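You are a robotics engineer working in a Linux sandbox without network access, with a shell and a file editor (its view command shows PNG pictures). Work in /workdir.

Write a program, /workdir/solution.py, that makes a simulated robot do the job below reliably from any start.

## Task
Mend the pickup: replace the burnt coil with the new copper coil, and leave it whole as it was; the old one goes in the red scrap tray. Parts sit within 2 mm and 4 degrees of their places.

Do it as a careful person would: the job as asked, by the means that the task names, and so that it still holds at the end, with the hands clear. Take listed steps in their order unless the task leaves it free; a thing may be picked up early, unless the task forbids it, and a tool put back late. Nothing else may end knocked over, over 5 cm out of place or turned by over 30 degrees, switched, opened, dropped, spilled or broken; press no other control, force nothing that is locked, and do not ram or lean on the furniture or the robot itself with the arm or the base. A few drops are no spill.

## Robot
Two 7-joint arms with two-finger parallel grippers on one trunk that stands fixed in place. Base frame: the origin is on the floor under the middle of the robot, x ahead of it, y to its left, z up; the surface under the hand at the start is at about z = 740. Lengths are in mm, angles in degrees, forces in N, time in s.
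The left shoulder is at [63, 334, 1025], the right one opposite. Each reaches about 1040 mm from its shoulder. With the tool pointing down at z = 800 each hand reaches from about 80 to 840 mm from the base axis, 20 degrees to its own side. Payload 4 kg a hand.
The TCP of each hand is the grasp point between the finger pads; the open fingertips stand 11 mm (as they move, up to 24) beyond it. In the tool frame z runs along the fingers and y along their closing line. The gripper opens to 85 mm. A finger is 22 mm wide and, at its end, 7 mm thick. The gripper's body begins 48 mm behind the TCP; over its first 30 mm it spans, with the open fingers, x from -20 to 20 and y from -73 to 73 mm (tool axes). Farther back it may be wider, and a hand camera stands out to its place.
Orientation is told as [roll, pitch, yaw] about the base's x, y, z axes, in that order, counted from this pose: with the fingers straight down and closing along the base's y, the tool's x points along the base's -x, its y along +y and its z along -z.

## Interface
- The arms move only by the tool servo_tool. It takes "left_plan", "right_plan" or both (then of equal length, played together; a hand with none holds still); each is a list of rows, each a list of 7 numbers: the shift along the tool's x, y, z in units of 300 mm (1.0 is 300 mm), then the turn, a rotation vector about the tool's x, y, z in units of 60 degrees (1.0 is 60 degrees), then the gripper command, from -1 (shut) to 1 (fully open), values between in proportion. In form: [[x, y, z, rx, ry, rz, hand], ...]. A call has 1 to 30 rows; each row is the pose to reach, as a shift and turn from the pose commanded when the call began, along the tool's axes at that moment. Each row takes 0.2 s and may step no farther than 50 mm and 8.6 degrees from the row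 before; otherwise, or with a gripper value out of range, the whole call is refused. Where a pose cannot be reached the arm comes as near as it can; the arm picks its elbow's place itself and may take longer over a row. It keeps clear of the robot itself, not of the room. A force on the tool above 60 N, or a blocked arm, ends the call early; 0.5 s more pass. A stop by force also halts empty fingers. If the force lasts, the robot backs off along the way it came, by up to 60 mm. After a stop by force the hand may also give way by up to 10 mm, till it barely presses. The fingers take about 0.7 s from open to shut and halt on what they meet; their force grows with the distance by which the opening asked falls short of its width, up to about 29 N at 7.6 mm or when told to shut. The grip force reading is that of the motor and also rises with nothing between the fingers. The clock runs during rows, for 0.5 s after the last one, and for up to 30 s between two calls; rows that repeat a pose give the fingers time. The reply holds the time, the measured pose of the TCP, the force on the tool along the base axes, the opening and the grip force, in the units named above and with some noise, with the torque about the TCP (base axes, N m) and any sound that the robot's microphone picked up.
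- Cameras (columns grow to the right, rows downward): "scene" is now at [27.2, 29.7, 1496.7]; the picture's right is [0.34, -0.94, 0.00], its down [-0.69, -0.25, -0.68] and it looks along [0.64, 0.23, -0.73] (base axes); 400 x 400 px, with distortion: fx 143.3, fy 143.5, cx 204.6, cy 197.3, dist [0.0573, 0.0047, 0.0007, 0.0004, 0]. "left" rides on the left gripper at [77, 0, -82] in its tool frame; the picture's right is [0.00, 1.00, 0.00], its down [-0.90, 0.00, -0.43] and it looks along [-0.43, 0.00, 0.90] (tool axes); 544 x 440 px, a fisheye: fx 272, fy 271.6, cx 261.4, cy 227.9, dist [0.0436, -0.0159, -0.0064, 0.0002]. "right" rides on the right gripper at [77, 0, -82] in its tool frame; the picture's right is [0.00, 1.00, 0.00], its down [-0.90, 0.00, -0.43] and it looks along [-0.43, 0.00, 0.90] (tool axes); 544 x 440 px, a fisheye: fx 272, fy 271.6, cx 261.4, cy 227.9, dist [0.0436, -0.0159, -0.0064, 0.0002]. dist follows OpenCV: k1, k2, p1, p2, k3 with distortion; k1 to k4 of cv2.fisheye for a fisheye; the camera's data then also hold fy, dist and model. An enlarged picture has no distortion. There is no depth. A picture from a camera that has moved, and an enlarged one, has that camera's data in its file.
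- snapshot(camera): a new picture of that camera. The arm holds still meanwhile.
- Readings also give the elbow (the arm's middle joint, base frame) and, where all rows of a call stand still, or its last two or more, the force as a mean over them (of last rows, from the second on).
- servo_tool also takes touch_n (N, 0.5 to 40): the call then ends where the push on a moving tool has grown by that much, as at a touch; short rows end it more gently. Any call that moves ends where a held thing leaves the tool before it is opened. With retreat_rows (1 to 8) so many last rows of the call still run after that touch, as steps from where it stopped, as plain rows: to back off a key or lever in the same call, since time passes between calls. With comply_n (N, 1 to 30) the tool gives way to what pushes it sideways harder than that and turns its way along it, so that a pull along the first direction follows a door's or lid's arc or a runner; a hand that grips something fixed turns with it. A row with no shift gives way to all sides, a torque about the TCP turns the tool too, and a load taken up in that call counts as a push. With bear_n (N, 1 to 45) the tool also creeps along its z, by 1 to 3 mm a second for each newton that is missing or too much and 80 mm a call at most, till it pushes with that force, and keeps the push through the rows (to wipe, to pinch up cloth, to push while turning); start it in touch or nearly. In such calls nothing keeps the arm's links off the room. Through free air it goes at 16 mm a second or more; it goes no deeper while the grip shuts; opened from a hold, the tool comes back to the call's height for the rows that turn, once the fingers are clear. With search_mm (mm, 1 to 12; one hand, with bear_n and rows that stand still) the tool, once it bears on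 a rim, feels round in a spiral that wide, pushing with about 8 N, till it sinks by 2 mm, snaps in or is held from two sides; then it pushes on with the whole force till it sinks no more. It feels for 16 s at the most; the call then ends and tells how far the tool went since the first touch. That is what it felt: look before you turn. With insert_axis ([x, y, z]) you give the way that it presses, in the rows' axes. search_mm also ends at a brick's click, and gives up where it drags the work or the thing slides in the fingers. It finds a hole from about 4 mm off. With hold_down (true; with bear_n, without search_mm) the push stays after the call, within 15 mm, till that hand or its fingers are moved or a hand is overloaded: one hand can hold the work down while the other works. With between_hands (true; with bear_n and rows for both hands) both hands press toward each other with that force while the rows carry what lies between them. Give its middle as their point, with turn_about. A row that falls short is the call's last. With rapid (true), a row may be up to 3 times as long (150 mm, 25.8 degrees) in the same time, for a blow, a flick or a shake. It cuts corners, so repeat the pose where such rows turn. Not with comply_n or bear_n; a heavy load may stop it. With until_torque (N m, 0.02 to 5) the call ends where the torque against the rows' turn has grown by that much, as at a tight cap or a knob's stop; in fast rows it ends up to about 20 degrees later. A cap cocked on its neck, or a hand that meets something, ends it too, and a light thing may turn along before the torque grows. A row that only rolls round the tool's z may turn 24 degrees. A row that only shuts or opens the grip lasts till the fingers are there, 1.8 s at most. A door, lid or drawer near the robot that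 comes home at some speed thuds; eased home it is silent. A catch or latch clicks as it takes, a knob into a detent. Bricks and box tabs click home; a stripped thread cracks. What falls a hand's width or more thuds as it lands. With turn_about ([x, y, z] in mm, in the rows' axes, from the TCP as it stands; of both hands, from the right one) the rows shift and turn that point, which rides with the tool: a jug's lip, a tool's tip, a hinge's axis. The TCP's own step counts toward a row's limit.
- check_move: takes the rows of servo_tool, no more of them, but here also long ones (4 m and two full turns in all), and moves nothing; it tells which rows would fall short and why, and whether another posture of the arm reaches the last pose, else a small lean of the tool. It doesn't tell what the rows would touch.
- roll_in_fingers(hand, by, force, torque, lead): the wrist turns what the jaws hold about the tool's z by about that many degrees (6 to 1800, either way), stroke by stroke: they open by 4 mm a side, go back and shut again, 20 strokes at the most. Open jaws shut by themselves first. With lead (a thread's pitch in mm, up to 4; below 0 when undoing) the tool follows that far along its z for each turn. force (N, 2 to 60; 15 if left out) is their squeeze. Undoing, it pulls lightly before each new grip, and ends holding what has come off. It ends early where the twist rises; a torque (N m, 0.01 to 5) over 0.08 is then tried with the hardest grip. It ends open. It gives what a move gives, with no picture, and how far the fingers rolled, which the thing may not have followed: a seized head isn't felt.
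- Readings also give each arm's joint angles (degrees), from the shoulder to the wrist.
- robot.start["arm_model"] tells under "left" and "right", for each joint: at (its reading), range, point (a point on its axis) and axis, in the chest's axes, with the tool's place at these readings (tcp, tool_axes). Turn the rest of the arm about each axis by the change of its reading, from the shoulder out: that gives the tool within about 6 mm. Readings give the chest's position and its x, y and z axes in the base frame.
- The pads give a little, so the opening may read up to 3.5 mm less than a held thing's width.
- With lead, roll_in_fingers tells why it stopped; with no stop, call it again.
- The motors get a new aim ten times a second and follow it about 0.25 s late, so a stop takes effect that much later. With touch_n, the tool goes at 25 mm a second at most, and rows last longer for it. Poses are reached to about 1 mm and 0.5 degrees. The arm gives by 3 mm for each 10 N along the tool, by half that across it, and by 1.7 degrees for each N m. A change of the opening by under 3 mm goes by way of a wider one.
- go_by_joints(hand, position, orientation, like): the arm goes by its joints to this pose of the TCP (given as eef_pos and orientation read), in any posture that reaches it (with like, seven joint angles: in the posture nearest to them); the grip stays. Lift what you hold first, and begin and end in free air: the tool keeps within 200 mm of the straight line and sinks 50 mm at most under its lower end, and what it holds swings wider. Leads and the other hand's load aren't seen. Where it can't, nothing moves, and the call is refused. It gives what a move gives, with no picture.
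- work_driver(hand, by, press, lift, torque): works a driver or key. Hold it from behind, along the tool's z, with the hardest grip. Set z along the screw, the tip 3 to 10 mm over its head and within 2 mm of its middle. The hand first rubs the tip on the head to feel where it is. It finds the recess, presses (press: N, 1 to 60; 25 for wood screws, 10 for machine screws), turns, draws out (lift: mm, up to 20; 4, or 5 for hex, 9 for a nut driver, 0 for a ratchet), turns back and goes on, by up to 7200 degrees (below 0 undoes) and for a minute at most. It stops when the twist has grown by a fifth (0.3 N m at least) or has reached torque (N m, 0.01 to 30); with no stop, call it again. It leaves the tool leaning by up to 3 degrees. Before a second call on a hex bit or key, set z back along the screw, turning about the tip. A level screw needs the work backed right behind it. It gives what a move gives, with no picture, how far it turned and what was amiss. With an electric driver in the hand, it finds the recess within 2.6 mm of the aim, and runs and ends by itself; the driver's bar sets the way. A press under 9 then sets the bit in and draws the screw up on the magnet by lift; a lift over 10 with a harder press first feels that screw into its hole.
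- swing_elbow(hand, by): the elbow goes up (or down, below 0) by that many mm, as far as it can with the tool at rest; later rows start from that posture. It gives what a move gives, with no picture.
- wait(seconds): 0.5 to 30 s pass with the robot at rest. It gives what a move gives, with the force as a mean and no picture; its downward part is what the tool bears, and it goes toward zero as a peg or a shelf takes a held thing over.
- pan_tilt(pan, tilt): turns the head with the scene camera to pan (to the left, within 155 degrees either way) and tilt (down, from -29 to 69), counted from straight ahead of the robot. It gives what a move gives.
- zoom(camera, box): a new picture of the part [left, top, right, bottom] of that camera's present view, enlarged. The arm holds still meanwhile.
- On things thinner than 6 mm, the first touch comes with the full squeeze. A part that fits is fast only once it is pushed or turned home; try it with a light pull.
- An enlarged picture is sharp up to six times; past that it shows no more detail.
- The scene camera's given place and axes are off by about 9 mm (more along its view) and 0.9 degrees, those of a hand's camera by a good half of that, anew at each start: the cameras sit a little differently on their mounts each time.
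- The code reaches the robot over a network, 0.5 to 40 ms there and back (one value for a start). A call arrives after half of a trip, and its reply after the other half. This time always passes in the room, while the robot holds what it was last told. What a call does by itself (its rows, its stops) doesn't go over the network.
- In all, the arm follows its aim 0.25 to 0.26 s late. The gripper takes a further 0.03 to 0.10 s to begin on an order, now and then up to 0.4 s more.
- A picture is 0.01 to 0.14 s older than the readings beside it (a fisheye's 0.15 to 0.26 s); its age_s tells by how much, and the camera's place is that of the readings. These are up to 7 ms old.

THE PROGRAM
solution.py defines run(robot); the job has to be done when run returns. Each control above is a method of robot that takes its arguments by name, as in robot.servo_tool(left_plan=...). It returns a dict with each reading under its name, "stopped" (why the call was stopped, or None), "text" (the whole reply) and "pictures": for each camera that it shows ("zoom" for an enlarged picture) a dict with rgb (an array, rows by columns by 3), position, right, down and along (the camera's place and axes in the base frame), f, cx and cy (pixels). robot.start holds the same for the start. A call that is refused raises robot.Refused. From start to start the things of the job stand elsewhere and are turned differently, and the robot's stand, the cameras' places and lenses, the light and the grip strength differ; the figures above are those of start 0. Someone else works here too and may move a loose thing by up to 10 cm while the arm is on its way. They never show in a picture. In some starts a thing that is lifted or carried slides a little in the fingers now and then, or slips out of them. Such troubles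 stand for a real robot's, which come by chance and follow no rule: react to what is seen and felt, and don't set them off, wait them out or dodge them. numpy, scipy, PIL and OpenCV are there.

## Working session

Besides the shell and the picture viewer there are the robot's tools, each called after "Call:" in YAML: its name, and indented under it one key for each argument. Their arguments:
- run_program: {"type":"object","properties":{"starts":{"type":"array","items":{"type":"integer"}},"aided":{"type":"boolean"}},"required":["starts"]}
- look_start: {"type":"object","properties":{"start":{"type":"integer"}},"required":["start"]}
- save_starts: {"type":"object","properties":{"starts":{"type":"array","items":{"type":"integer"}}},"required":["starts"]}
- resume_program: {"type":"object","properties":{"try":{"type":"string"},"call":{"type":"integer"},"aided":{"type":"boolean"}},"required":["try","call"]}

Start 0 reads:
t: 0.0
left_eef_pos: [476.9, 394.7, 1009.1]
left_orientation: [0.0, -0.1, 0.0]
left_force: [0.7, -1.0, 0.5]
left_moment: [0.0, 0.01, 0.0]
left_gripper_width: 85.0
left_grip_force: 0.0
left_joint angles: [35.8, 27.2, 67.4, 94.1, -25.8, 76.1, -144.3]
left_elbow: [224.2, 222.8, 1394.0]
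right_eef_pos: [375.3, 24.5, 1067.9]
right_orientation: [0.0, 0.0, 0.0]
right_force: [0.0, 0.9, -1.0]
right_moment: [0.0, 0.0, 0.03]
right_gripper_width: 85.3
right_grip_force: 0.0
right_joint angles: [51.6, 22.6, 5.4, 74.0, -2.1, 83.5, 133.6]
right_elbow: [167.8, -207.4, 1414.1]
chest position: [-0.1, 0.1, 1024.8]
chest axes: [[1.0, 0.0, 0.0], [0.0, 1.0, 0.0], [0.0, 0.0, 1.0]]
head pan, tilt: [19.7, 47.0]
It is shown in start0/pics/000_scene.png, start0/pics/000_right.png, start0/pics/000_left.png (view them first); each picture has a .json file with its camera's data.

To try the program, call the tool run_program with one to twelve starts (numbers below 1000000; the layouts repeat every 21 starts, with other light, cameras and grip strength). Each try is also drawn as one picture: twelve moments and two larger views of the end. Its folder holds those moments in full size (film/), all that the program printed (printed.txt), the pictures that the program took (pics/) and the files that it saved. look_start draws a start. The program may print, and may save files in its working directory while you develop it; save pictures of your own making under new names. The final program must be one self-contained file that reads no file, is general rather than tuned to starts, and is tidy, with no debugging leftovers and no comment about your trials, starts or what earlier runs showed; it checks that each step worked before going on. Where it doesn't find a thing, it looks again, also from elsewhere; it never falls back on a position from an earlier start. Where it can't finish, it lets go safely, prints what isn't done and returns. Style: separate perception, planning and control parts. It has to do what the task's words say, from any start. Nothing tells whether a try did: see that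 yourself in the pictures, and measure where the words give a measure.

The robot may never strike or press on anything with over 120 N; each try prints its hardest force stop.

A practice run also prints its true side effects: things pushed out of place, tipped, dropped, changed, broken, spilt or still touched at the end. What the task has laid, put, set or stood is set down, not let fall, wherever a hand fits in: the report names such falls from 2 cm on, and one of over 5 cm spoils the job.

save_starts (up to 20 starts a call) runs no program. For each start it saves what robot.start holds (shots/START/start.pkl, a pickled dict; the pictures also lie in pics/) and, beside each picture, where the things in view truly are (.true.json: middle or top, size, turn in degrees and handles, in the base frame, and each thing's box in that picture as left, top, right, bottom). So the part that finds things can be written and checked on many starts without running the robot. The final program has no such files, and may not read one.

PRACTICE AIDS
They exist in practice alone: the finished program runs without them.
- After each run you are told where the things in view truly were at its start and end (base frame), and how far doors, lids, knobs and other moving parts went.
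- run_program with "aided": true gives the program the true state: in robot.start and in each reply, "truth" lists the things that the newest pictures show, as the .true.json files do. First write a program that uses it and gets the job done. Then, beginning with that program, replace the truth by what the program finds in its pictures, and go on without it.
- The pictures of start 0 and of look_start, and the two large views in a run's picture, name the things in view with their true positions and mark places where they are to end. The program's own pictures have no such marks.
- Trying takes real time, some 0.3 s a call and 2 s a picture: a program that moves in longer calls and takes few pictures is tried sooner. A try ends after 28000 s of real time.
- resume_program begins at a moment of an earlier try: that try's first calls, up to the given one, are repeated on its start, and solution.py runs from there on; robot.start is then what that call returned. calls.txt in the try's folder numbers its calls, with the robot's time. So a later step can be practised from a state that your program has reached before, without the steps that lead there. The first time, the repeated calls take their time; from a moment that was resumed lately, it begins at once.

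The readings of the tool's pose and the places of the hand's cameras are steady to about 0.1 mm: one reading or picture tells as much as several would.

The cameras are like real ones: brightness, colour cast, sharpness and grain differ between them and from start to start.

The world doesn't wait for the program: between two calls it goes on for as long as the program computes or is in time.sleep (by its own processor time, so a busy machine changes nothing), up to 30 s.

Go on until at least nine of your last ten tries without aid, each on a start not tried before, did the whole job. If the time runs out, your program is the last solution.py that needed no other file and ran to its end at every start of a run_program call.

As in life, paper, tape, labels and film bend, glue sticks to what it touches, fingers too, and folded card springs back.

```bash
cd /workdir; ls -laR . | head -50; for f in start0/pics/*.json; do echo $f; cat $f; echo; done; nproc; free -g
```

```text
.:
total 16
drwxr-xr-x  4 agent agent 4096 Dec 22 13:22 .
drwxr-xr-x 22 root  root  4096 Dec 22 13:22 ..
drwxr-xr-x  2 agent agent 4096 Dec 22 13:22 pics
drwxr-xr-x  3 agent agent 4096 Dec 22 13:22 start0

./pics:
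total 8
drwxr-xr-x 2 agent agent 4096 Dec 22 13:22 .
drwxr-xr-x 4 agent agent 4096 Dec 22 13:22 ..

./start0:
total 12
drwxr-xr-x 3 agent agent 4096 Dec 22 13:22 .
drwxr-xr-x 4 agent agent 4096 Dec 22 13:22 ..
drwxr-xr-x 2 agent agent 4096 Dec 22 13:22 pics

./start0/pics:
total 820
drwxr-xr-x 2 agent agent   4096 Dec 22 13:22 .
drwxr-xr-x 3 agent agent   4096 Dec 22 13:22 ..
-rw-r--r-- 1 agent agent    270 Jan  1  1970 000_left.json
-rw-r--r-- 1 agent agent 299986 Jan  1  1970 000_left.png
-rw-r--r-- 1 agent agent    267 Jan  1  1970 000_right.json
-rw-r--r-- 1 agent agent 283039 Jan  1  1970 000_right.png
-rw-r--r-- 1 agent agent    271 Jan  1  1970 000_scene.json
-rw-r--r-- 1 agent agent 225979 Jan  1  1970 000_scene.png
start0/pics/000_left.json
{"position": [400.8, 394.2, 1090.3], "right": [-0.0008, 1.0, 0.0009], "down": [0.9024, 0.0003, 0.4308], "along": [0.4308, 0.0012, -0.9024], "f": 272.0, "cx": 261.4, "cy": 227.9, "fy": 271.6, "dist": [0.0436, -0.0159, -0.0064, 0.0002], "model": "fisheye", "age_s": 0.246}
start0/pics/000_right.json
{"position": [298.0, 24.2, 1149.5], "right": [-0.0012, 1.0, 0.0004], "down": [0.903, 0.0009, 0.4296], "along": [0.4296, 0.0009, -0.903], "f": 272.0, "cx": 261.4, "cy": 227.9, "fy": 271.6, "dist": [0.0436, -0.0159, -0.0064, 0.0002], "model": "fisheye", "age_s": 0.186}
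start0/pics/000_scene.json
{"position": [27.2, 29.7, 1496.7], "right": [0.3363, -0.9417, 0.0], "down": [-0.6891, -0.2461, -0.6816], "along": [0.6419, 0.2292, -0.7317], "f": 143.3, "cx": 204.6, "cy": 197.3, "fy": 143.5, "dist": [0.0573, 0.0047, 0.0007, 0.0004, 0], "model": "radial", "age_s": 0.037}
2
               total        used        free      shared  buff/cache   available
Mem:               3           0           3           0           0           3
Swap:              0           0           0
```

View /workdir/start0/pics/000_scene.png

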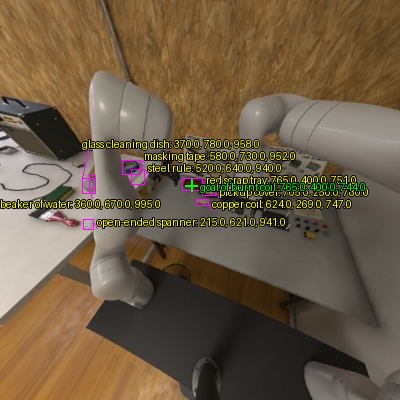

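View /workdir/start0/pics/000_right.png

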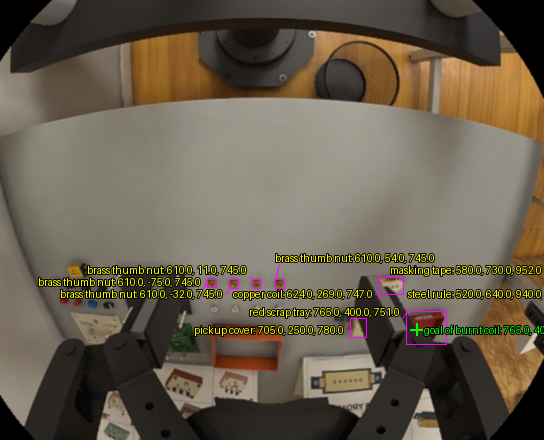

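View /workdir/start0/pics/000_left.png

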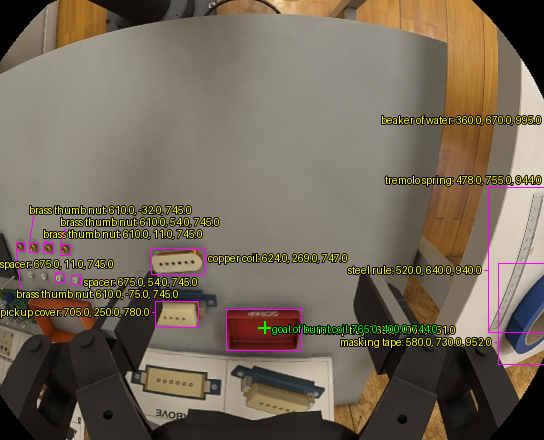

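Call:
save_starts:
  starts: [0,1,2,3,4,5,6,7,8,9,10,11,12,13,14,15,16,17,18,19]

```text
shots/0: start.pkl, pics/000_scene.true.json, pics/000_right.true.json, pics/000_left.true.json
shots/1: start.pkl, pics/000_scene.true.json, pics/000_right.true.json, pics/000_left.true.json
shots/2: start.pkl, pics/000_scene.true.json, pics/000_right.true.json, pics/000_left.true.json
shots/3: start.pkl, pics/000_scene.true.json, pics/000_right.true.json, pics/000_left.true.json
shots/4: start.pkl, pics/000_scene.true.json, pics/000_right.true.json, pics/000_left.true.json
shots/5: start.pkl, pics/000_scene.true.json, pics/000_right.true.json, pics/000_left.true.json
shots/6: start.pkl, pics/000_scene.true.json, pics/000_right.true.json, pics/000_left.true.json
shots/7: start.pkl, pics/000_scene.true.json, pics/000_right.true.json, pics/000_left.true.json
shots/8: start.pkl, pics/000_scene.true.json, pics/000_right.true.json, pics/000_left.true.json
shots/9: start.pkl, pics/000_scene.true.json, pics/000_right.true.json, pics/000_left.true.json
shots/10: start.pkl, pics/000_scene.true.json, pics/000_right.true.json, pics/000_left.true.json
shots/11: start.pkl, pics/000_scene.true.json, pics/000_right.true.json, pics/000_left.true.json
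shots/12: start.pkl, pics/000_scene.true.json, pics/000_right.true.json, pics/000_left.true.json
shots/13: start.pkl, pics/000_scene.true.json, pics/000_right.true.json, pics/000_left.true.json
shots/14: start.pkl, pics/000_scene.true.json, pics/000_right.true.json, pics/000_left.true.json
shots/15: start.pkl, pics/000_scene.true.json, pics/000_right.true.json, pics/000_left.true.json
shots/16: start.pkl, pics/000_scene.true.json, pics/000_right.true.json, pics/000_left.true.json
shots/17: start.pkl, pics/000_scene.true.json, pics/000_right.true.json, pics/000_left.true.json
shots/18: start.pkl, pics/000_scene.true.json, pics/000_right.true.json, pics/000_left.true.json
shots/19: start.pkl, pics/000_scene.true.json, pics/000_right.true.json, pics/000_left.true.json
```

Call:
look_start:
  start: 1

```text
t: 0.0
left_eef_pos: [433.4, 453.3, 1064.5]
left_orientation: [0.0, 0.0, 0.0]
left_force: [0.0, -0.4, 0.3]
left_moment: [0.02, -0.01, 0.03]
left_gripper_width: 85.6
left_grip_force: 0.1
left_joint angles: [7.9, 12.4, 33.3, 90.8, -6.9, 78.9, -153.9]
left_elbow: [153.5, 323.6, 1435.2]
right_eef_pos: [373.9, 41.2, 1101.4]
right_orientation: [0.1, 0.0, 0.0]
right_force: [0.0, -0.3, 0.3]
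right_moment: [0.0, 0.0, -0.02]
right_gripper_width: 85.1
right_grip_force: 0.1
right_joint angles: [52.5, 24.0, 5.0, 65.7, -2.1, 90.3, 132.0]
right_elbow: [167.3, -197.0, 1410.9]
chest position: [0.1, 0.1, 1024.9]
chest axes: [[1.0, 0.0, 0.0], [0.0, 1.0, 0.0], [0.0, 0.0, 1.0]]
head pan, tilt: [29.3, 45.3]
pictures: runs/002_start1/pics/000_scene.png, runs/002_start1/pics/000_right.png, runs/002_start1/pics/000_left.png
```

```bash
cd /workdir; cat shots/0/pics/000_left.true.json; echo; python3 -c "
import pickle
d=pickle.load(open('shots/0/start.pkl','rb'))
for k,v in d.items():
    if k!='pictures': print(k,v)
for k,v in d['pictures'].items(): print(k,{a:(b if a!='rgb' else b.shape) for a,b in v.items()})
"; python3 -V; pip list 2>/dev/null
```

```text
{"time_s": 0.0, "things": [{"name": "copper coil", "centre": [624.0, 269.0, 747.0], "size": [79.0, 30.0, 14.0], "yaw": 96.0, "tilt": 0, "foot_top_z": [740.0, 754.0], "box": [151, 248, 204, 274]}, {"name": "pickup cover", "centre": [705.0, 250.0, 780.0], "size": [87.0, 37.0, 19.0], "yaw": -90.0, "tilt": 0, "foot_top_z": [770.0, 789.0], "box": [155, 301, 198, 327]}, {"name": "scrap", "top": [765.0, 400.0, 744.0], "size": [119.0, 79.0], "yaw": -90.0}, {"name": "steel rule", "centre": [520.0, 640.0, 940.0], "size": [156.0, 18.0, 1.0], "yaw": 8.0, "tilt": 0, "foot_top_z": [940.0, 941.0], "box": [488, 187, 544, 332]}, {"name": "beaker of water", "centre": [360.0, 670.0, 995.0], "size": [72.0, 70.0, 110.0], "yaw": 0.0, "tilt": 0, "foot_top_z": [940.0, 1050.0], "box": [552, 99, 568, 145]}, {"name": "masking tape", "centre": [580.0, 730.0, 952.0], "size": [112.0, 112.0, 25.0], "yaw": 0.0, "tilt": 0, "foot_top_z": [940.0, 965.0], "box": [498, 263, 574, 364]}, {"name": "open-ended spanner", "centre": [215.0, 621.0, 941.0], "size":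 [90.0, 32.0, 3.0], "yaw": 5.0, "tilt": 0, "foot_top_z": [940.0, 943.0]}, {"name": "tremolo spring", "centre": [478.0, 755.0, 944.0], "size": [50.0, 8.0, 8.0], "yaw": 75.0, "tilt": 0, "foot_top_z": [940.0, 948.0], "box": [572, 224, 575, 233]}, {"name": "red scrap tray", "centre": [765.0, 400.0, 751.0], "size": [125.0, 85.0, 22.0], "yaw": -90.0, "tilt": 0, "foot_top_z": [740.0, 762.0], "box": [226, 309, 301, 350]}, {"name": "brass thumb nut", "centre": [610.0, 11.0, 745.0], "size": [16.0, 16.0, 10.0], "yaw": -90.0, "tilt": 0, "foot_top_z": [740.0, 750.0], "box": [43, 243, 53, 253]}, {"name": "brass thumb nut", "centre": [610.0, 54.0, 745.0], "size": [16.0, 16.0, 10.0], "yaw": -90.0, "tilt": 0, "foot_top_z": [740.0, 750.0], "box": [60, 244, 70, 255]}, {"name": "brass thumb nut", "centre": [610.0, -32.0, 745.0], "size": [16.0, 16.0, 10.0], "yaw": -90.0, "tilt": 0, "foot_top_z": [740.0, 750.0], "box": [29, 243, 38, 252]}, {"name": "glass cleaning dish", "centre": [370.0, 780.0, 958.0], "size": [80.0, 78.0, 35.0], "yaw": 0.0, "tilt": 0, "foot_top_z": [940.0, 975.0]}, {"name": "brass thumb nut", "centre": [610.0, -75.0, 745.0], "size": [16.0, 16.0, 10.0], "yaw": -90.0, "tilt": 0, "foot_top_z": [740.0, 750.0], "box": [16, 242, 24, 251]}, {"name": "spacer", "centre": [675.0, 11.0, 745.0], "size": [12.0, 12.0, 10.0], "yaw": -90.0, "tilt": 0, "foot_top_z": [740.0, 750.0], "box": [55, 273, 64, 282]}, {"name": "spacer", "centre": [675.0, 54.0, 745.0], "size": [12.0, 12.0, 10.0], "yaw": -90.0, "tilt": 0, "foot_top_z": [740.0, 750.0], "box": [71, 275, 80, 284]}]}
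stopped None
text t: 0.0
left_eef_pos: [476.9, 394.7, 1009.1]
left_orientation: [0.0, -0.1, 0.0]
left_force: [0.7, -1.0, 0.5]
left_moment: [0.0, 0.01, 0.0]
left_gripper_width: 85.0
left_grip_force: 0.0
left_joint angles: [35.8, 27.2, 67.4, 94.1, -25.8, 76.1, -144.3]
left_elbow: [224.2, 222.8, 1394.0]
right_eef_pos: [375.3, 24.5, 1067.9]
right_orientation: [0.0, 0.0, 0.0]
right_force: [0.0, 0.9, -1.0]
right_moment: [0.0, 0.0, 0.03]
right_gripper_width: 85.3
right_grip_force: 0.0
right_joint angles: [51.6, 22.6, 5.4, 74.0, -2.1, 83.5, 133.6]
right_elbow: [167.8, -207.4, 1414.1]
chest position: [-0.1, 0.1, 1024.8]
chest axes: [[1.0, 0.0, 0.0], [0.0, 1.0, 0.0], [0.0, 0.0, 1.0]]
head pan, tilt: [19.7, 47.0]
t 0.0
left_eef_pos [476.9, 394.7, 1009.1]
left_orientation [0.0, -0.1, 0.0]
left_force [0.7, -1.0, 0.5]
left_moment [0.0, 0.01, 0.0]
left_gripper_width 85.0
left_grip_force 0.0
left_joint angles [35.8, 27.2, 67.4, 94.1, -25.8, 76.1, -144.3]
left_elbow [224.2, 222.8, 1394.0]
right_eef_pos [375.3, 24.5, 1067.9]
right_orientation [0.0, 0.0, 0.0]
right_force [0.0, 0.9, -1.0]
right_moment [0.0, 0.0, 0.03]
right_gripper_width 85.3
right_grip_force 0.0
right_joint angles [51.6, 22.6, 5.4, 74.0, -2.1, 83.5, 133.6]
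right_elbow [167.8, -207.4, 1414.1]
chest position [-0.1, 0.1, 1024.8]
chest axes [[1.0, 0.0, 0.0], [0.0, 1.0, 0.0], [0.0, 0.0, 1.0]]
head pan, tilt [19.7, 47.0]
arm_model {'left': {'at': [35.79, 27.19, 67.38, 94.08, -25.76, 76.11, -144.29], 'range': [[-175.0, 175.0], [-126.0, 126.0], [-175.0, 175.0], [2.0, 145.0], [-175.0, 175.0], [-117.0, 117.0], [-175.0, 175.0]], 'point': [[60.0, 330.0, -128.4], [63.1, 334.4, 0.0], [144.8, 283.3, 187.1], [225.6, 222.1, 371.6], [392.9, 335.0, 319.2], [476.5, 394.9, 293.9], [476.9, 394.8, 126.4]], 'axis': [[0.0, 0.0, -1.0], [0.5848, 0.8112, 0.0], [0.3706, -0.2672, 0.8895], [-0.4411, 0.7922, 0.4218], [0.7889, 0.5663, -0.2386], [-0.5832, 0.8123, -0.0003], [0.0014, 0.0006, -1.0]], 'slides': [False, False, False, False, False, False, False], 'tcp': [477.1, 394.9, -15.6], 'tool_axes': [[-1.0, 0.0006, -0.0014], [0.0006, 1.0, 0.0006], [0.0014, 0.0006, -1.0]]}, 'right': {'at': [51.62, 22.58, 5.39, 73.99, -2.08, 83.52, 133.59], 'range': [[-175.0, 175.0], [-126.0, 126.0], [-175.0, 175.0], [2.0, 145.0], [-175.0, 175.0], [-117.0, 117.0], [-175.0, 175.0]], 'point': [[60.0, -330.0, -128.4], [64.2, -333.3, 0.0], [119.4, -274.0, 194.3], [164.9, -206.3, 388.3], [303.0, -51.9, 364.5], [375.5, 24.5, 352.6], [375.4, 24.6, 185.1]], 'axis': [[0.0, 0.0, 1.0], [-0.784, 0.6208, 0.0], [-0.2384, -0.301, -0.9233], [-0.7267, 0.686, -0.0361], [-0.6851, -0.7197, 0.1128], [-0.7243, 0.6895, 0.0001], [0.0, -0.0001, 1.0]], 'slides': [False, False, False, False, False, False, False], 'tcp': [375.4, 24.6, 43.1], 'tool_axes': [[-1.0, 0.0, 0.0], [0.0, 1.0, 0.0001], [0.0, 0.0001, -1.0]]}}
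scene {'position': array([  27.2,   29.7, 1496.7]), 'right': array([ 0.3363, -0.9417,  0.    ]), 'down': array([-0.6891, -0.2461, -0.6816]), 'along': array([ 0.6419,  0.2292, -0.7317]), 'f': 143.3, 'cx': 204.6, 'cy': 197.3, 'fy': 143.5, 'dist': array([0.0573, 0.0047, 0.0007, 0.0004, 0.    ]), 'model': 'radial', 'age_s': 0.037, 'rgb': (400, 400, 3)}
right {'position': array([ 298. ,   24.2, 1149.5]), 'right': array([-1.2e-03,  1.0e+00,  4.0e-04]), 'down': array([9.030e-01, 9.000e-04, 4.296e-01]), 'along': array([ 4.296e-01,  9.000e-04, -9.030e-01]), 'f': 272.0, 'cx': 261.4, 'cy': 227.9, 'fy': 271.6, 'dist': array([ 0.0436, -0.0159, -0.0064,  0.0002]), 'model': 'fisheye', 'age_s': 0.186, 'rgb': (440, 544, 3)}
left {'position': array([ 400.8,  394.2, 1090.3]), 'right': array([-8.e-04,  1.e+00,  9.e-04]), 'down': array([9.024e-01, 3.000e-04, 4.308e-01]), 'along': array([ 0.4308,  0.0012, -0.9024]), 'f': 272.0, 'cx': 261.4, 'cy': 227.9, 'fy': 271.6, 'dist': array([ 0.0436, -0.0159, -0.0064,  0.0002]), 'model': 'fisheye', 'age_s': 0.246, 'rgb': (440, 544, 3)}
Python 3.13.15
```

```bash
cd /workdir; python3 -c "
import json,glob,pickle
for s in range(20):
    th={}
    for f in glob.glob(f'shots/{s}/pics/*.true.json'):
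        j=json.load(open(f))
        L=j if isinstance(j,list) else j.get('things',j)
        for t in L:
            t=dict(t); t.pop('box',None)
            th[json.dumps(t)]=1
    d=pickle.load(open(f'shots/{s}/start.pkl','rb'))
    print('---',s,d['left_eef_pos'],d['right_eef_pos'],d['chest position'],d['head pan, tilt'])
    for t in sorted(th): print('   ',t)
" | head -150
```

```text
--- 0 [476.9, 394.7, 1009.1] [375.3, 24.5, 1067.9] [-0.1, 0.1, 1024.8] [19.7, 47.0]
    {"name": "beaker of water", "centre": [360.0, 670.0, 995.0], "size": [72.0, 70.0, 110.0], "yaw": 0.0, "tilt": 0, "foot_top_z": [940.0, 1050.0]}
    {"name": "brass thumb nut", "centre": [610.0, -32.0, 745.0], "size": [16.0, 16.0, 10.0], "yaw": -90.0, "tilt": 0, "foot_top_z": [740.0, 750.0]}
    {"name": "brass thumb nut", "centre": [610.0, -75.0, 745.0], "size": [16.0, 16.0, 10.0], "yaw": -90.0, "tilt": 0, "foot_top_z": [740.0, 750.0]}
    {"name": "brass thumb nut", "centre": [610.0, 11.0, 745.0], "size": [16.0, 16.0, 10.0], "yaw": -90.0, "tilt": 0, "foot_top_z": [740.0, 750.0]}
    {"name": "brass thumb nut", "centre": [610.0, 54.0, 745.0], "size": [16.0, 16.0, 10.0], "yaw": -90.0, "tilt": 0, "foot_top_z": [740.0, 750.0]}
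    {"name": "copper coil", "centre": [624.0, 269.0, 747.0], "size": [79.0, 30.0, 14.0], "yaw": 96.0, "tilt": 0, "foot_top_z": [740.0, 754.0]}
    {"name": "glass cleaning dish", "centre": [370.0, 780.0, 958.0], "size": [80.0, 78.0, 35.0], "yaw": 0.0, "tilt": 0, "foot_top_z": [940.0, 975.0]}
    {"name": "masking tape", "centre": [580.0, 730.0, 952.0], "size": [112.0, 112.0, 25.0], "yaw": 0.0, "tilt": 0, "foot_top_z": [940.0, 965.0]}
    {"name": "open-ended spanner", "centre": [215.0, 621.0, 941.0], "size": [90.0, 32.0, 3.0], "yaw": 5.0, "tilt": 0, "foot_top_z": [940.0, 943.0]}
    {"name": "pickup cover", "centre": [705.0, 250.0, 780.0], "size": [87.0, 37.0, 19.0], "yaw": -90.0, "tilt": 0, "foot_top_z": [770.0, 789.0]}
    {"name": "red scrap tray", "centre": [765.0, 400.0, 751.0], "size": [125.0, 85.0, 22.0], "yaw": -90.0, "tilt": 0, "foot_top_z": [740.0, 762.0]}
    {"name": "scrap", "top": [765.0, 400.0, 744.0], "size": [119.0, 79.0], "yaw": -90.0}
    {"name": "spacer", "centre": [675.0, 11.0, 745.0], "size": [12.0, 12.0, 10.0], "yaw": -90.0, "tilt": 0, "foot_top_z": [740.0, 750.0]}
    {"name": "spacer", "centre": [675.0, 54.0, 745.0], "size": [12.0, 12.0, 10.0], "yaw": -90.0, "tilt": 0, "foot_top_z": [740.0, 750.0]}
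    {"name": "steel rule", "centre": [520.0, 640.0, 940.0], "size": [156.0, 18.0, 1.0], "yaw": 8.0, "tilt": 0, "foot_top_z": [940.0, 941.0]}
    {"name": "tremolo spring", "centre": [478.0, 755.0, 944.0], "size": [50.0, 8.0, 8.0], "yaw": 75.0, "tilt": 0, "foot_top_z": [940.0, 948.0]}
--- 1 [433.4, 453.3, 1064.5] [373.9, 41.2, 1101.4] [0.1, 0.1, 1024.9] [29.3, 45.3]
    {"name": "beaker of water", "centre": [310.0, 720.0, 995.0], "size": [72.0, 70.0, 110.0], "yaw": 0.0, "tilt": 0, "foot_top_z": [940.0, 1050.0]}
    {"name": "brass thumb nut", "centre": [560.0, -25.0, 745.0], "size": [16.0, 16.0, 10.0], "yaw": -90.0, "tilt": 0, "foot_top_z": [740.0, 750.0]}
    {"name": "brass thumb nut", "centre": [560.0, 104.0, 745.0], "size": [16.0, 16.0, 10.0], "yaw": -90.0, "tilt": 0, "foot_top_z": [740.0, 750.0]}
    {"name": "brass thumb nut", "centre": [560.0, 18.0, 745.0], "size": [16.0, 16.0, 10.0], "yaw": -90.0, "tilt": 0, "foot_top_z": [740.0, 750.0]}
    {"name": "brass thumb nut", "centre": [560.0, 61.0, 745.0], "size": [16.0, 16.0, 10.0], "yaw": -90.0, "tilt": 0, "foot_top_z": [740.0, 750.0]}
    {"name": "copper coil", "centre": [732.0, 530.0, 747.0], "size": [79.0, 30.0, 14.0], "yaw": 17.0, "tilt": 0, "foot_top_z": [740.0, 754.0]}
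    {"name": "glass cleaning dish", "centre": [320.0, 830.0, 958.0], "size": [80.0, 78.0, 35.0], "yaw": 0.0, "tilt": 0, "foot_top_z": [940.0, 975.0]}
    {"name": "masking tape", "centre": [530.0, 780.0, 952.0], "size": [112.0, 112.0, 25.0], "yaw": 0.0, "tilt": 0, "foot_top_z": [940.0, 965.0]}
    {"name": "open-ended spanner", "centre": [165.0, 671.0, 941.0], "size": [90.0, 32.0, 3.0], "yaw": 5.0, "tilt": 0, "foot_top_z": [940.0, 943.0]}
    {"name": "pickup cover", "centre": [655.0, 300.0, 780.0], "size": [87.0, 37.0, 19.0], "yaw": -90.0, "tilt": 0, "foot_top_z": [770.0, 789.0]}
    {"name": "scrap", "top": [752.0, 290.0, 744.0], "size": [119.0, 79.0], "yaw": 79.0}
    {"name": "spacer", "centre": [625.0, 18.0, 745.0], "size": [12.0, 12.0, 10.0], "yaw": -90.0, "tilt": 0, "foot_top_z": [740.0, 750.0]}
    {"name": "spacer", "centre": [625.0, 61.0, 745.0], "size": [12.0, 12.0, 10.0], "yaw": -90.0, "tilt": 0, "foot_top_z": [740.0, 750.0]}
    {"name": "steel rule", "centre": [470.0, 690.0, 940.0], "size": [156.0, 18.0, 1.0], "yaw": 8.0, "tilt": 0, "foot_top_z": [940.0, 941.0]}
    {"name": "tremolo spring", "centre": [410.0, 820.0, 944.0], "size": [50.0, 8.0, 8.0], "yaw": 60.0, "tilt": 0, "foot_top_z": [940.0, 948.0]}
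    {"name": "tremolo spring", "centre": [428.0, 805.0, 944.0], "size": [50.0, 8.0, 8.0], "yaw": 75.0, "tilt": 0, "foot_top_z": [940.0, 948.0]}
--- 2 [512.8, 459.9, 1070.1] [375.2, -29.6, 1061.4] [0.1, 0.0, 1024.8] [12.6, 48.1]
    {"name": "beaker of water", "centre": [360.0, 670.0, 995.0], "size": [72.0, 70.0, 110.0], "yaw": 0.0, "tilt": 0, "foot_top_z": [940.0, 1050.0]}
    {"name": "brass thumb nut", "centre": [610.0, -32.0, 745.0], "size": [16.0, 16.0, 10.0], "yaw": -90.0, "tilt": 0, "foot_top_z": [740.0, 750.0]}
    {"name": "brass thumb nut", "centre": [610.0, -75.0, 745.0], "size": [16.0, 16.0, 10.0], "yaw": -90.0, "tilt": 0, "foot_top_z": [740.0, 750.0]}
    {"name": "brass thumb nut", "centre": [610.0, 11.0, 745.0], "size": [16.0, 16.0, 10.0], "yaw": -90.0, "tilt": 0, "foot_top_z": [740.0, 750.0]}
    {"name": "brass thumb nut", "centre": [610.0, 54.0, 745.0], "size": [16.0, 16.0, 10.0], "yaw": -90.0, "tilt": 0, "foot_top_z": [740.0, 750.0]}
    {"name": "copper coil", "centre": [767.0, 144.0, 747.0], "size": [79.0, 30.0, 14.0], "yaw": -165.0, "tilt": 0, "foot_top_z": [740.0, 754.0]}
    {"name": "glass cleaning dish", "centre": [370.0, 780.0, 958.0], "size": [80.0, 78.0, 35.0], "yaw": 0.0, "tilt": 0, "foot_top_z": [940.0, 975.0]}
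    {"name": "masking tape", "centre": [580.0, 730.0, 952.0], "size": [112.0, 112.0, 25.0], "yaw": 0.0, "tilt": 0, "foot_top_z": [940.0, 965.0]}
    {"name": "pickup cover", "centre": [705.0, 250.0, 780.0], "size": [87.0, 37.0, 19.0], "yaw": -90.0, "tilt": 0, "foot_top_z": [770.0, 789.0]}
    {"name": "red scrap tray", "centre": [765.0, 400.0, 751.0], "size": [125.0, 85.0, 22.0], "yaw": -90.0, "tilt": 0, "foot_top_z": [740.0, 762.0]}
    {"name": "sanding block", "centre": [480.0, 860.0, 955.0], "size": [110.0, 62.0, 30.0], "yaw": 30.0, "tilt": 0, "foot_top_z": [940.0, 970.0]}
    {"name": "scrap", "top": [765.0, 400.0, 744.0], "size": [119.0, 79.0], "yaw": -90.0}
    {"name": "spare potentiometer", "centre": [562.0, 840.0, 955.0], "size": [28.0, 24.0, 30.0], "yaw": 0.0, "tilt": 0, "foot_top_z": [940.0, 970.0]}
    {"name": "steel rule", "centre": [520.0, 640.0, 940.0], "size": [156.0, 18.0, 1.0], "yaw": 8.0, "tilt": 0, "foot_top_z": [940.0, 941.0]}
    {"name": "tremolo spring", "centre": [460.0, 770.0, 944.0], "size": [50.0, 8.0, 8.0], "yaw": 60.0, "tilt": 0, "foot_top_z": [940.0, 948.0]}
    {"name": "tremolo spring", "centre": [478.0, 755.0, 944.0], "size": [50.0, 8.0, 8.0], "yaw": 75.0, "tilt": 0, "foot_top_z": [940.0, 948.0]}
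--- 3 [488.4, 384.1, 1040.2] [376.1, -2.8, 1042.9] [-0.2, -0.1, 1024.8] [22.6, 48.6]
    {"name": "beaker of water", "centre": [360.0, 670.0, 995.0], "size": [72.0, 70.0, 110.0], "yaw": 0.0, "tilt": 0, "foot_top_z": [940.0, 1050.0]}
    {"name": "brass thumb nut", "centre": [610.0, -32.0, 745.0], "size": [16.0, 16.0, 10.0], "yaw": -90.0, "tilt": 0, "foot_top_z": [740.0, 750.0]}
    {"name": "brass thumb nut", "centre": [610.0, -75.0, 745.0], "size": [16.0, 16.0, 10.0], "yaw": -90.0, "tilt": 0, "foot_top_z": [740.0, 750.0]}
    {"name": "brass thumb nut", "centre": [610.0, 11.0, 745.0], "size": [16.0, 16.0, 10.0], "yaw": -90.0, "tilt": 0, "foot_top_z": [740.0, 750.0]}
    {"name": "brass thumb nut", "centre": [610.0, 54.0, 745.0], "size": [16.0, 16.0, 10.0], "yaw": -90.0, "tilt": 0, "foot_top_z": [740.0, 750.0]}
    {"name": "copper coil", "centre": [778.0, 337.0, 747.0], "size": [79.0, 30.0, 14.0], "yaw": 49.0, "tilt": 0, "foot_top_z": [740.0, 754.0]}
    {"name": "glass cleaning dish", "centre": [370.0, 780.0, 958.0], "size": [80.0, 78.0, 35.0], "yaw": 0.0, "tilt": 0, "foot_top_z": [940.0, 975.0]}
    {"name": "masking tape", "centre": [580.0, 730.0, 952.0], "size": [112.0, 112.0, 25.0], "yaw": 0.0, "tilt": 0, "foot_top_z": [940.0, 965.0]}
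    {"name": "open-ended spanner", "centre": [215.0, 621.0, 941.0], "size": [90.0, 32.0, 3.0], "yaw": 5.0, "tilt": 0, "foot_top_z": [940.0, 943.0]}
    {"name": "pickup cover", "centre": [705.0, 250.0, 780.0], "size": [87.0, 37.0, 19.0], "yaw": -90.0, "tilt": 0, "foot_top_z": [770.0, 789.0]}
    {"name": "red scrap tray", "centre": [632.0, 207.0, 751.0], "size": [125.0, 85.0, 22.0], "yaw": -74.0, "tilt": 0, "foot_top_z": [740.0, 762.0]}
    {"name": "scrap", "top": [632.0, 207.0, 744.0], "size": [119.0, 79.0], "yaw": -74.0}
    {"name": "spacer", "centre": [675.0, 11.0, 745.0], "size": [12.0, 12.0, 10.0], "yaw": -90.0, "tilt": 0, "foot_top_z": [740.0, 750.0]}
    {"name": "steel rule", "centre": [520.0, 640.0, 940.0], "size": [156.0, 18.0, 1.0], "yaw": 8.0, "tilt": 0, "foot_top_z": [940.0, 941.0]}
    {"name": "tremolo spring", "centre": [460.0, 770.0, 944.0], "size": [50.0, 8.0, 8.0], "yaw": 60.0, "tilt": 0, "foot_top_z": [940.0, 948.0]}
    {"name": "tremolo spring", "centre": [478.0, 755.0, 944.0], "size": [50.0, 8.0, 8.0], "yaw": 75.0, "tilt": 0, "foot_top_z": [940.0, 948.0]}
--- 4 [416.9, 468.1, 1103.3] [376.5, 5.3, 1072.3] [-0.0, -0.1, 1024.8] [26.8, 52.6]
    {"name": "beaker of water", "centre": [310.0, 720.0, 995.0], "size": [72.0, 70.0, 110.0], "yaw": 0.0, "tilt": 0, "foot_top_z": [940.0, 1050.0]}
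    {"name": "brass thumb nut", "centre": [560.0, -25.0, 745.0], "size": [16.0, 16.0, 10.0], "yaw": -90.0, "tilt": 0, "foot_top_z": [740.0, 750.0]}
    {"name": "brass thumb nut", "centre": [560.0, 104.0, 745.0], "size": [16.0, 16.0, 10.0], "yaw": -90.0, "tilt": 0, "foot_top_z": [740.0, 750.0]}
    {"name": "brass thumb nut", "centre": [560.0, 18.0, 745.0], "size": [16.0, 16.0, 10.0], "yaw": -90.0, "tilt": 0, "foot_top_z": [740.0, 750.0]}
    {"name": "brass thumb nut", "centre": [560.0, 61.0, 745.0], "size": [16.0, 16.0, 10.0], "yaw": -90.0, "tilt": 0, "foot_top_z": [740.0, 750.0]}
    {"name": "copper coil", "centre": [721.0, 306.0, 747.0], "size": [79.0, 30.0, 14.0], "yaw": -141.0, "tilt": 0, "foot_top_z": [740.0, 754.0]}
    {"name": "glass cleaning dish", "centre": [320.0, 830.0, 958.0], "size": [80.0, 78.0, 35.0], "yaw": 0.0, "tilt": 0, "foot_top_z": [940.0, 975.0]}
    {"name": "masking tape", "centre": [530.0, 780.0, 952.0], "size": [112.0, 112.0, 25.0], "yaw": 0.0, "tilt": 0, "foot_top_z": [940.0, 965.0]}
    {"name": "open-ended spanner", "centre": [165.0, 671.0, 941.0], "size": [90.0, 32.0, 3.0], "yaw": 5.0, "tilt": 0, "foot_top_z": [940.0, 943.0]}
    {"name": "pickup cover", "centre": [655.0, 300.0, 780.0], "size": [87.0, 37.0, 19.0], "yaw": -90.0, "tilt": 0, "foot_top_z": [770.0, 789.0]}
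    {"name": "red scrap tray", "centre": [563.0, 479.0, 751.0], "size": [125.0, 85.0, 22.0], "yaw": 148.0, "tilt": 0, "foot_top_z": [740.0, 762.0]}
    {"name": "scrap", "top": [563.0, 479.0, 744.0], "size": [119.0, 79.0], "yaw": 148.0}
    {"name": "spacer", "centre": [625.0, 18.0, 745.0], "size": [12.0, 12.0, 10.0], "yaw": -90.0, "tilt": 0, "foot_top_z": [740.0, 750.0]}
    {"name": "steel rule", "centre": [470.0, 690.0, 940.0], "size": [156.0, 18.0, 1.0], "yaw": 8.0, "tilt": 0, "foot_top_z": [940.0, 941.0]}
    {"name": "tremolo spring", "centre": [410.0, 820.0, 944.0], "size": [50.0, 8.0, 8.0], "yaw": 60.0, "tilt": 0, "foot_top_z": [940.0, 948.0]}
    {"name": "tremolo spring", "centre": [428.0, 805.0, 944.0], "size": [50.0, 8.0, 8.0], "yaw": 75.0, "tilt": 0, "foot_top_z": [940.0, 948.0]}
--- 5 [479.7, 481.8, 1023.8] [376.3, -0.3, 1056.3] [0.1, 0.0, 1025.0] [26.3, 45.9]
    {"name": "beaker of water", "centre": [360.0, 670.0, 995.0], "size": [72.0, 70.0, 110.0], "yaw": 0.0, "tilt": 0, "foot_top_z": [940.0, 1050.0]}
    {"name": "brass thumb nut", "centre": [610.0, -32.0, 745.0], "size": [16.0, 16.0, 10.0], "yaw": -90.0, "tilt": 0, "foot_top_z": [740.0, 750.0]}
    {"name": "brass thumb nut", "centre": [610.0, -75.0, 745.0], "size": [16.0, 16.0, 10.0], "yaw": -90.0, "tilt": 0, "foot_top_z": [740.0, 750.0]}
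    {"name": "brass thumb nut", "centre": [610.0, 11.0, 745.0], "size": [16.0, 16.0, 10.0], "yaw": -90.0, "tilt": 0, "foot_top_z": [740.0, 750.0]}
    {"name": "brass thumb nut", "centre": [610.0, 54.0, 745.0], "size": [16.0, 16.0, 10.0], "yaw": -90.0, "tilt": 0, "foot_top_z": [740.0, 750.0]}
    {"name": "copper coil", "centre": [769.0, 258.0, 747.0], "size": [79.0, 30.0, 14.0], "yaw": 84.0, "tilt": 0, "foot_top_z": [740.0, 754.0]}
    {"name": "glass cleaning dish", "centre": [370.0, 780.0, 958.0], "size": [80.0, 78.0, 35.0], "yaw": 0.0, "tilt": 0, "foot_top_z": [940.0, 975.0]}
    {"name": "masking tape", "centre": [580.0, 730.0, 952.0], "size": [112.0, 112.0, 25.0], "yaw": 0.0, "tilt": 0, "foot_top_z": [940.0, 965.0]}
    {"name": "pickup cover", "centre": [705.0, 250.0, 780.0], "size": [87.0, 37.0, 19.0], "yaw": -90.0, "tilt": 0, "foot_top_z": [770.0, 789.0]}
    {"name": "red scrap tray", "centre": [684.0, 386.0, 751.0], "size": [125.0, 85.0, 22.0], "yaw": -21.0, "tilt": 0, "foot_top_z": [740.0, 762.0]}
    {"name": "sanding block", "centre": [480.0, 860.0, 955.0], "size": [110.0, 62.0, 30.0], "yaw": 30.0, "tilt": 0, "foot_top_z": [940.0, 970.0]}
    {"name": "scrap", "top": [684.0, 386.0, 744.0], "size": [119.0, 79.0], "yaw": -21.0}
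    {"name": "spare potentiometer", "centre": [562.0, 840.0, 955.0], "size": [28.0, 24.0, 30.0], "yaw": 0.0, "tilt": 0, "foot_top_z": [940.0, 970.0]}
    {"name": "steel rule", "centre": [520.0, 640.0, 940.0], "size": [156.0, 18.0, 1.0], "yaw": 8.0, "tilt": 0, "foot_top_z": [940.0, 941.0]}
    {"name": "tremolo spring", "centre": [460.0, 770.0, 944.0], "size": [50.0, 8.0, 8.0], "yaw": 60.0, "tilt": 0, "foot_top_z": [940.0, 948.0]}
    {"name": "tremolo spring", "centre": [478.0, 755.0, 944.0], "size": [50.0, 8.0, 8.0], "yaw": 75.0, "tilt": 0, "foot_top_z": [940.0, 948.0]}
--- 6 [441.4, 605.3, 1040.5] [374.4, 36.8, 1070.5] [-0.0, -0.1, 1024.7] [23.3, 50.5]
    {"name": "beaker of water", "centre": [310.0, 720.0, 995.0], "size": [72.0, 70.0, 110.0], "yaw": 0.0, "tilt": 0, "foot_top_z": [940.0, 1050.0]}
    {"name": "brass thumb nut", "centre": [560.0, -25.0, 745.0], "size": [16.0, 16.0, 10.0], "yaw": -90.0, "tilt": 0, "foot_top_z": [740.0, 750.0]}
    {"name": "brass thumb nut", "centre": [560.0, 104.0, 745.0], "size": [16.0, 16.0, 10.0], "yaw": -90.0, "tilt": 0, "foot_top_z": [740.0, 750.0]}
    {"name": "brass thumb nut", "centre": [560.0, 18.0, 745.0], "size": [16.0, 16.0, 10.0], "yaw": -90.0, "tilt": 0, "foot_top_z": [740.0, 750.0]}
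    {"name": "brass thumb nut", "centre": [560.0, 61.0, 745.0], "size": [16.0, 16.0, 10.0], "yaw": -90.0, "tilt": 0, "foot_top_z": [740.0, 750.0]}
    {"name": "copper coil", "centre": [568.0, 335.0, 747.0], "size": [79.0, 30.0, 14.0], "yaw": 20.0, "tilt": 0, "foot_top_z": [740.0, 754.0]}
    {"name": "glass cleaning dish", "centre": [320.0, 830.0, 958.0], "size": [80.0, 78.0, 35.0], "yaw": 0.0, "tilt": 0, "foot_top_z": [940.0, 975.0]}
    {"name": "masking tape", "centre": [530.0, 780.0, 952.0], "size": [112.0, 112.0, 25.0], "yaw": 0.0, "tilt": 0, "foot_top_z": [940.0, 965.0]}
    {"name": "pickup cover", "centre": [655.0, 300.0, 780.0], "size": [87.0, 37.0, 19.0], "yaw": -90.0, "tilt": 0, "foot_top_z": [770.0, 789.0]}
    {"name": "sanding block", "centre": [430.0, 910.0, 955.0], "size": [110.0, 62.0, 30.0], "yaw": 30.0, "tilt": 0, "foot_top_z": [940.0, 970.0]}
    {"name": "scrap", "top": [715.0, 450.0, 744.0], "size": [119.0, 79.0], "yaw": -90.0}
    {"name": "spare potentiometer", "centre": [512.0, 890.0, 955.0], "size": [28.0, 24.0, 30.0], "yaw": 0.0, "tilt": 0, "foot_top_z": [940.0, 970.0]}
    {"name": "spare potentiometer", "centre": [551.0, 922.0, 955.0], "size": [28.0, 24.0, 30.0], "yaw": 70.0, "tilt": 0, "foot_top_z": [940.0, 970.0]}
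    {"name": "steel rule", "centre": [470.0, 690.0, 940.0], "size": [156.0, 18.0, 1.0], "yaw": 8.0, "tilt": 0, "foot_top_z": [940.0, 941.0]}
    {"name": "tremolo spring", "centre": [410.0, 820.0, 944.0], "size": [50.0, 8.0, 8.0], "yaw": 60.0, "tilt": 0, "foot_top_z": [940.0, 948.0]}
    {"name": "tremolo spring", "centre": [428.0, 805.0, 944.0], "size": [50.0, 8.0, 8.0], "yaw": 75.0, "tilt": 0, "foot_top_z": [940.0, 948.0]}
--- 7 [507.3, 446.5, 1086.0] [452.4, -81.6, 1091.1] [0.0, 0.1, 1024.7] [28.5, 56.7]
    {"name": "beaker of water", "centre": [410.0, 620.0, 995.0], "size": [72.0, 70.0, 110.0], "yaw": 0.0, "tilt": 0, "foot_top_z": [940.0, 1050.0]}
    {"name": "brass thumb nut", "centre": [660.0, -125.0, 745.0], "size": [16.0, 16.0, 10.0], "yaw": -90.0, "tilt": 0, "foot_top_z": [740.0, 750.0]}
    {"name": "brass thumb nut", "centre": [660.0, -39.0, 745.0], "size": [16.0, 16.0, 10.0], "yaw": -90.0, "tilt": 0, "foot_top_z": [740.0, 750.0]}
    {"name": "brass thumb nut", "centre": [660.0, -82.0, 745.0], "size": [16.0, 16.0, 10.0], "yaw": -90.0, "tilt": 0, "foot_top_z": [740.0, 750.0]}
    {"name": "brass thumb nut", "centre": [660.0, 4.0, 745.0], "size": [16.0, 16.0, 10.0], "yaw": -90.0, "tilt": 0, "foot_top_z": [740.0, 750.0]}
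    {"name": "copper coil", "centre": [650.0, 383.0, 747.0], "size": [79.0, 30.0, 14.0], "yaw": 133.0, "tilt": 0, "foot_top_z": [740.0, 754.0]}
    {"name": "glass cleaning dish", "centre": [420.0, 730.0, 958.0], "size": [80.0, 78.0, 35.0], "yaw": 0.0, "tilt": 0, "foot_top_z": [940.0, 975.0]}
    {"name": "masking tape", "centre": [630.0, 680.0, 952.0], "size": [112.0, 112.0, 25.0], "yaw": 0.0, "tilt": 0, "foot_top_z": [940.0, 965.0]}
    {"name": "open-ended spanner", "centre": [265.0, 571.0, 941.0], "size": [90.0, 32.0, 3.0], "yaw": 5.0, "tilt": 0, "foot_top_z": [940.0, 943.0]}
    {"name": "pickup cover", "centre": [755.0, 200.0, 780.0], "size": [87.0, 37.0, 19.0], "yaw": -90.0, "tilt": 0, "foot_top_z": [770.0, 789.0]}
    {"name": "sanding block", "centre": [530.0, 810.0, 955.0], "size": [110.0, 62.0, 30.0], "yaw": 30.0, "tilt": 0, "foot_top_z": [940.0, 970.0]}
    {"name": "scrap", "top": [653.0, 173.0, 744.0], "size": [119.0, 79.0], "yaw": -38.0}
    {"name": "spare potentiometer", "centre": [612.0, 790.0, 955.0], "size": [28.0, 24.0, 30.0], "yaw": 0.0, "tilt": 0, "foot_top_z": [940.0, 970.0]}
    {"name": "steel rule", "centre": [570.0, 590.0, 940.0], "size": [156.0, 18.0, 1.0], "yaw": 8.0, "tilt": 0, "foot_top_z": [940.0, 941.0]}
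    {"name": "tremolo spring", "centre": [510.0, 720.0, 944.0], "size": [50.0, 8.0, 8.0], "yaw": 60.0, "tilt": 0, "foot_top_z": [940.0, 948.0]}
    {"name": "tremolo spring", "centre": [528.0, 705.0, 944.0], "size": [50.0, 8.0, 8.0], "yaw": 75.0, "tilt": 0, "foot_top_z": [940.0, 948.0]}
--- 8 [475.1, 409.5, 1069.3] [373.7, -43.1, 1071.4] [-0.1, -0.0, 1024.9] [21.1, 43.9]
    {"name": "beaker of water", "centre": [410.0, 670.0, 995.0], "size": [72.0, 70.0, 110.0], "yaw": 0.0, "tilt": 0, "foot_top_z": [940.0, 1050.0]}
    {"name": "brass thumb nut", "centre": [660.0, -32.0, 745.0], "size": [16.0, 16.0, 10.0], "yaw": -90.0, "tilt": 0, "foot_top_z": [740.0, 750.0]}
    {"name": "brass thumb nut", "centre": [660.0, -75.0, 745.0], "size": [16.0, 16.0, 10.0], "yaw": -90.0, "tilt": 0, "foot_top_z": [740.0, 750.0]}
    {"name": "brass thumb nut", "centre": [660.0, 11.0, 745.0], "size": [16.0, 16.0, 10.0], "yaw": -90.0, "tilt": 0, "foot_top_z": [740.0, 750.0]}
    {"name": "brass thumb nut", "centre": [660.0, 54.0, 745.0], "size": [16.0, 16.0, 10.0], "yaw": -90.0, "tilt": 0, "foot_top_z": [740.0, 750.0]}
    {"name": "copper coil", "centre": [695.0, 190.0, 747.0], "size": [79.0, 30.0, 14.0], "yaw": -126.0, "tilt": 0, "foot_top_z": [740.0, 754.0]}
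    {"name": "glass cleaning dish", "centre": [420.0, 780.0, 958.0], "size": [80.0, 78.0, 35.0], "yaw": 0.0, "tilt": 0, "foot_top_z": [940.0, 975.0]}
    {"name": "masking tape", "centre": [630.0, 730.0, 952.0], "size": [112.0, 112.0, 25.0], "yaw": 0.0, "tilt": 0, "foot_top_z": [940.0, 965.0]}
    {"name": "open-ended spanner", "centre": [265.0, 621.0, 941.0], "size": [90.0, 32.0, 3.0], "yaw": 5.0, "tilt": 0, "foot_top_z": [940.0, 943.0]}
    {"name": "pickup cover", "centre": [755.0, 250.0, 780.0], "size": [87.0, 37.0, 19.0], "yaw": -90.0, "tilt": 0, "foot_top_z": [770.0, 789.0]}
    {"name": "scrap", "top": [815.0, 400.0, 744.0], "size": [119.0, 79.0], "yaw": -90.0}
    {"name": "steel rule", "centre": [570.0, 640.0, 940.0], "size": [156.0, 18.0, 1.0], "yaw": 8.0, "tilt": 0, "foot_top_z": [940.0, 941.0]}
    {"name": "tremolo spring", "centre": [510.0, 770.0, 944.0], "size": [50.0, 8.0, 8.0], "yaw": 60.0, "tilt": 0, "foot_top_z": [940.0, 948.0]}Traceback (most recent call last):
  File "<string>", line 13, in <module>
    for t in sorted(th): print('   ',t)
                         ~~~~~^^^^^^^^^
BrokenPipeError: [Errno 32] Broken pipe
```

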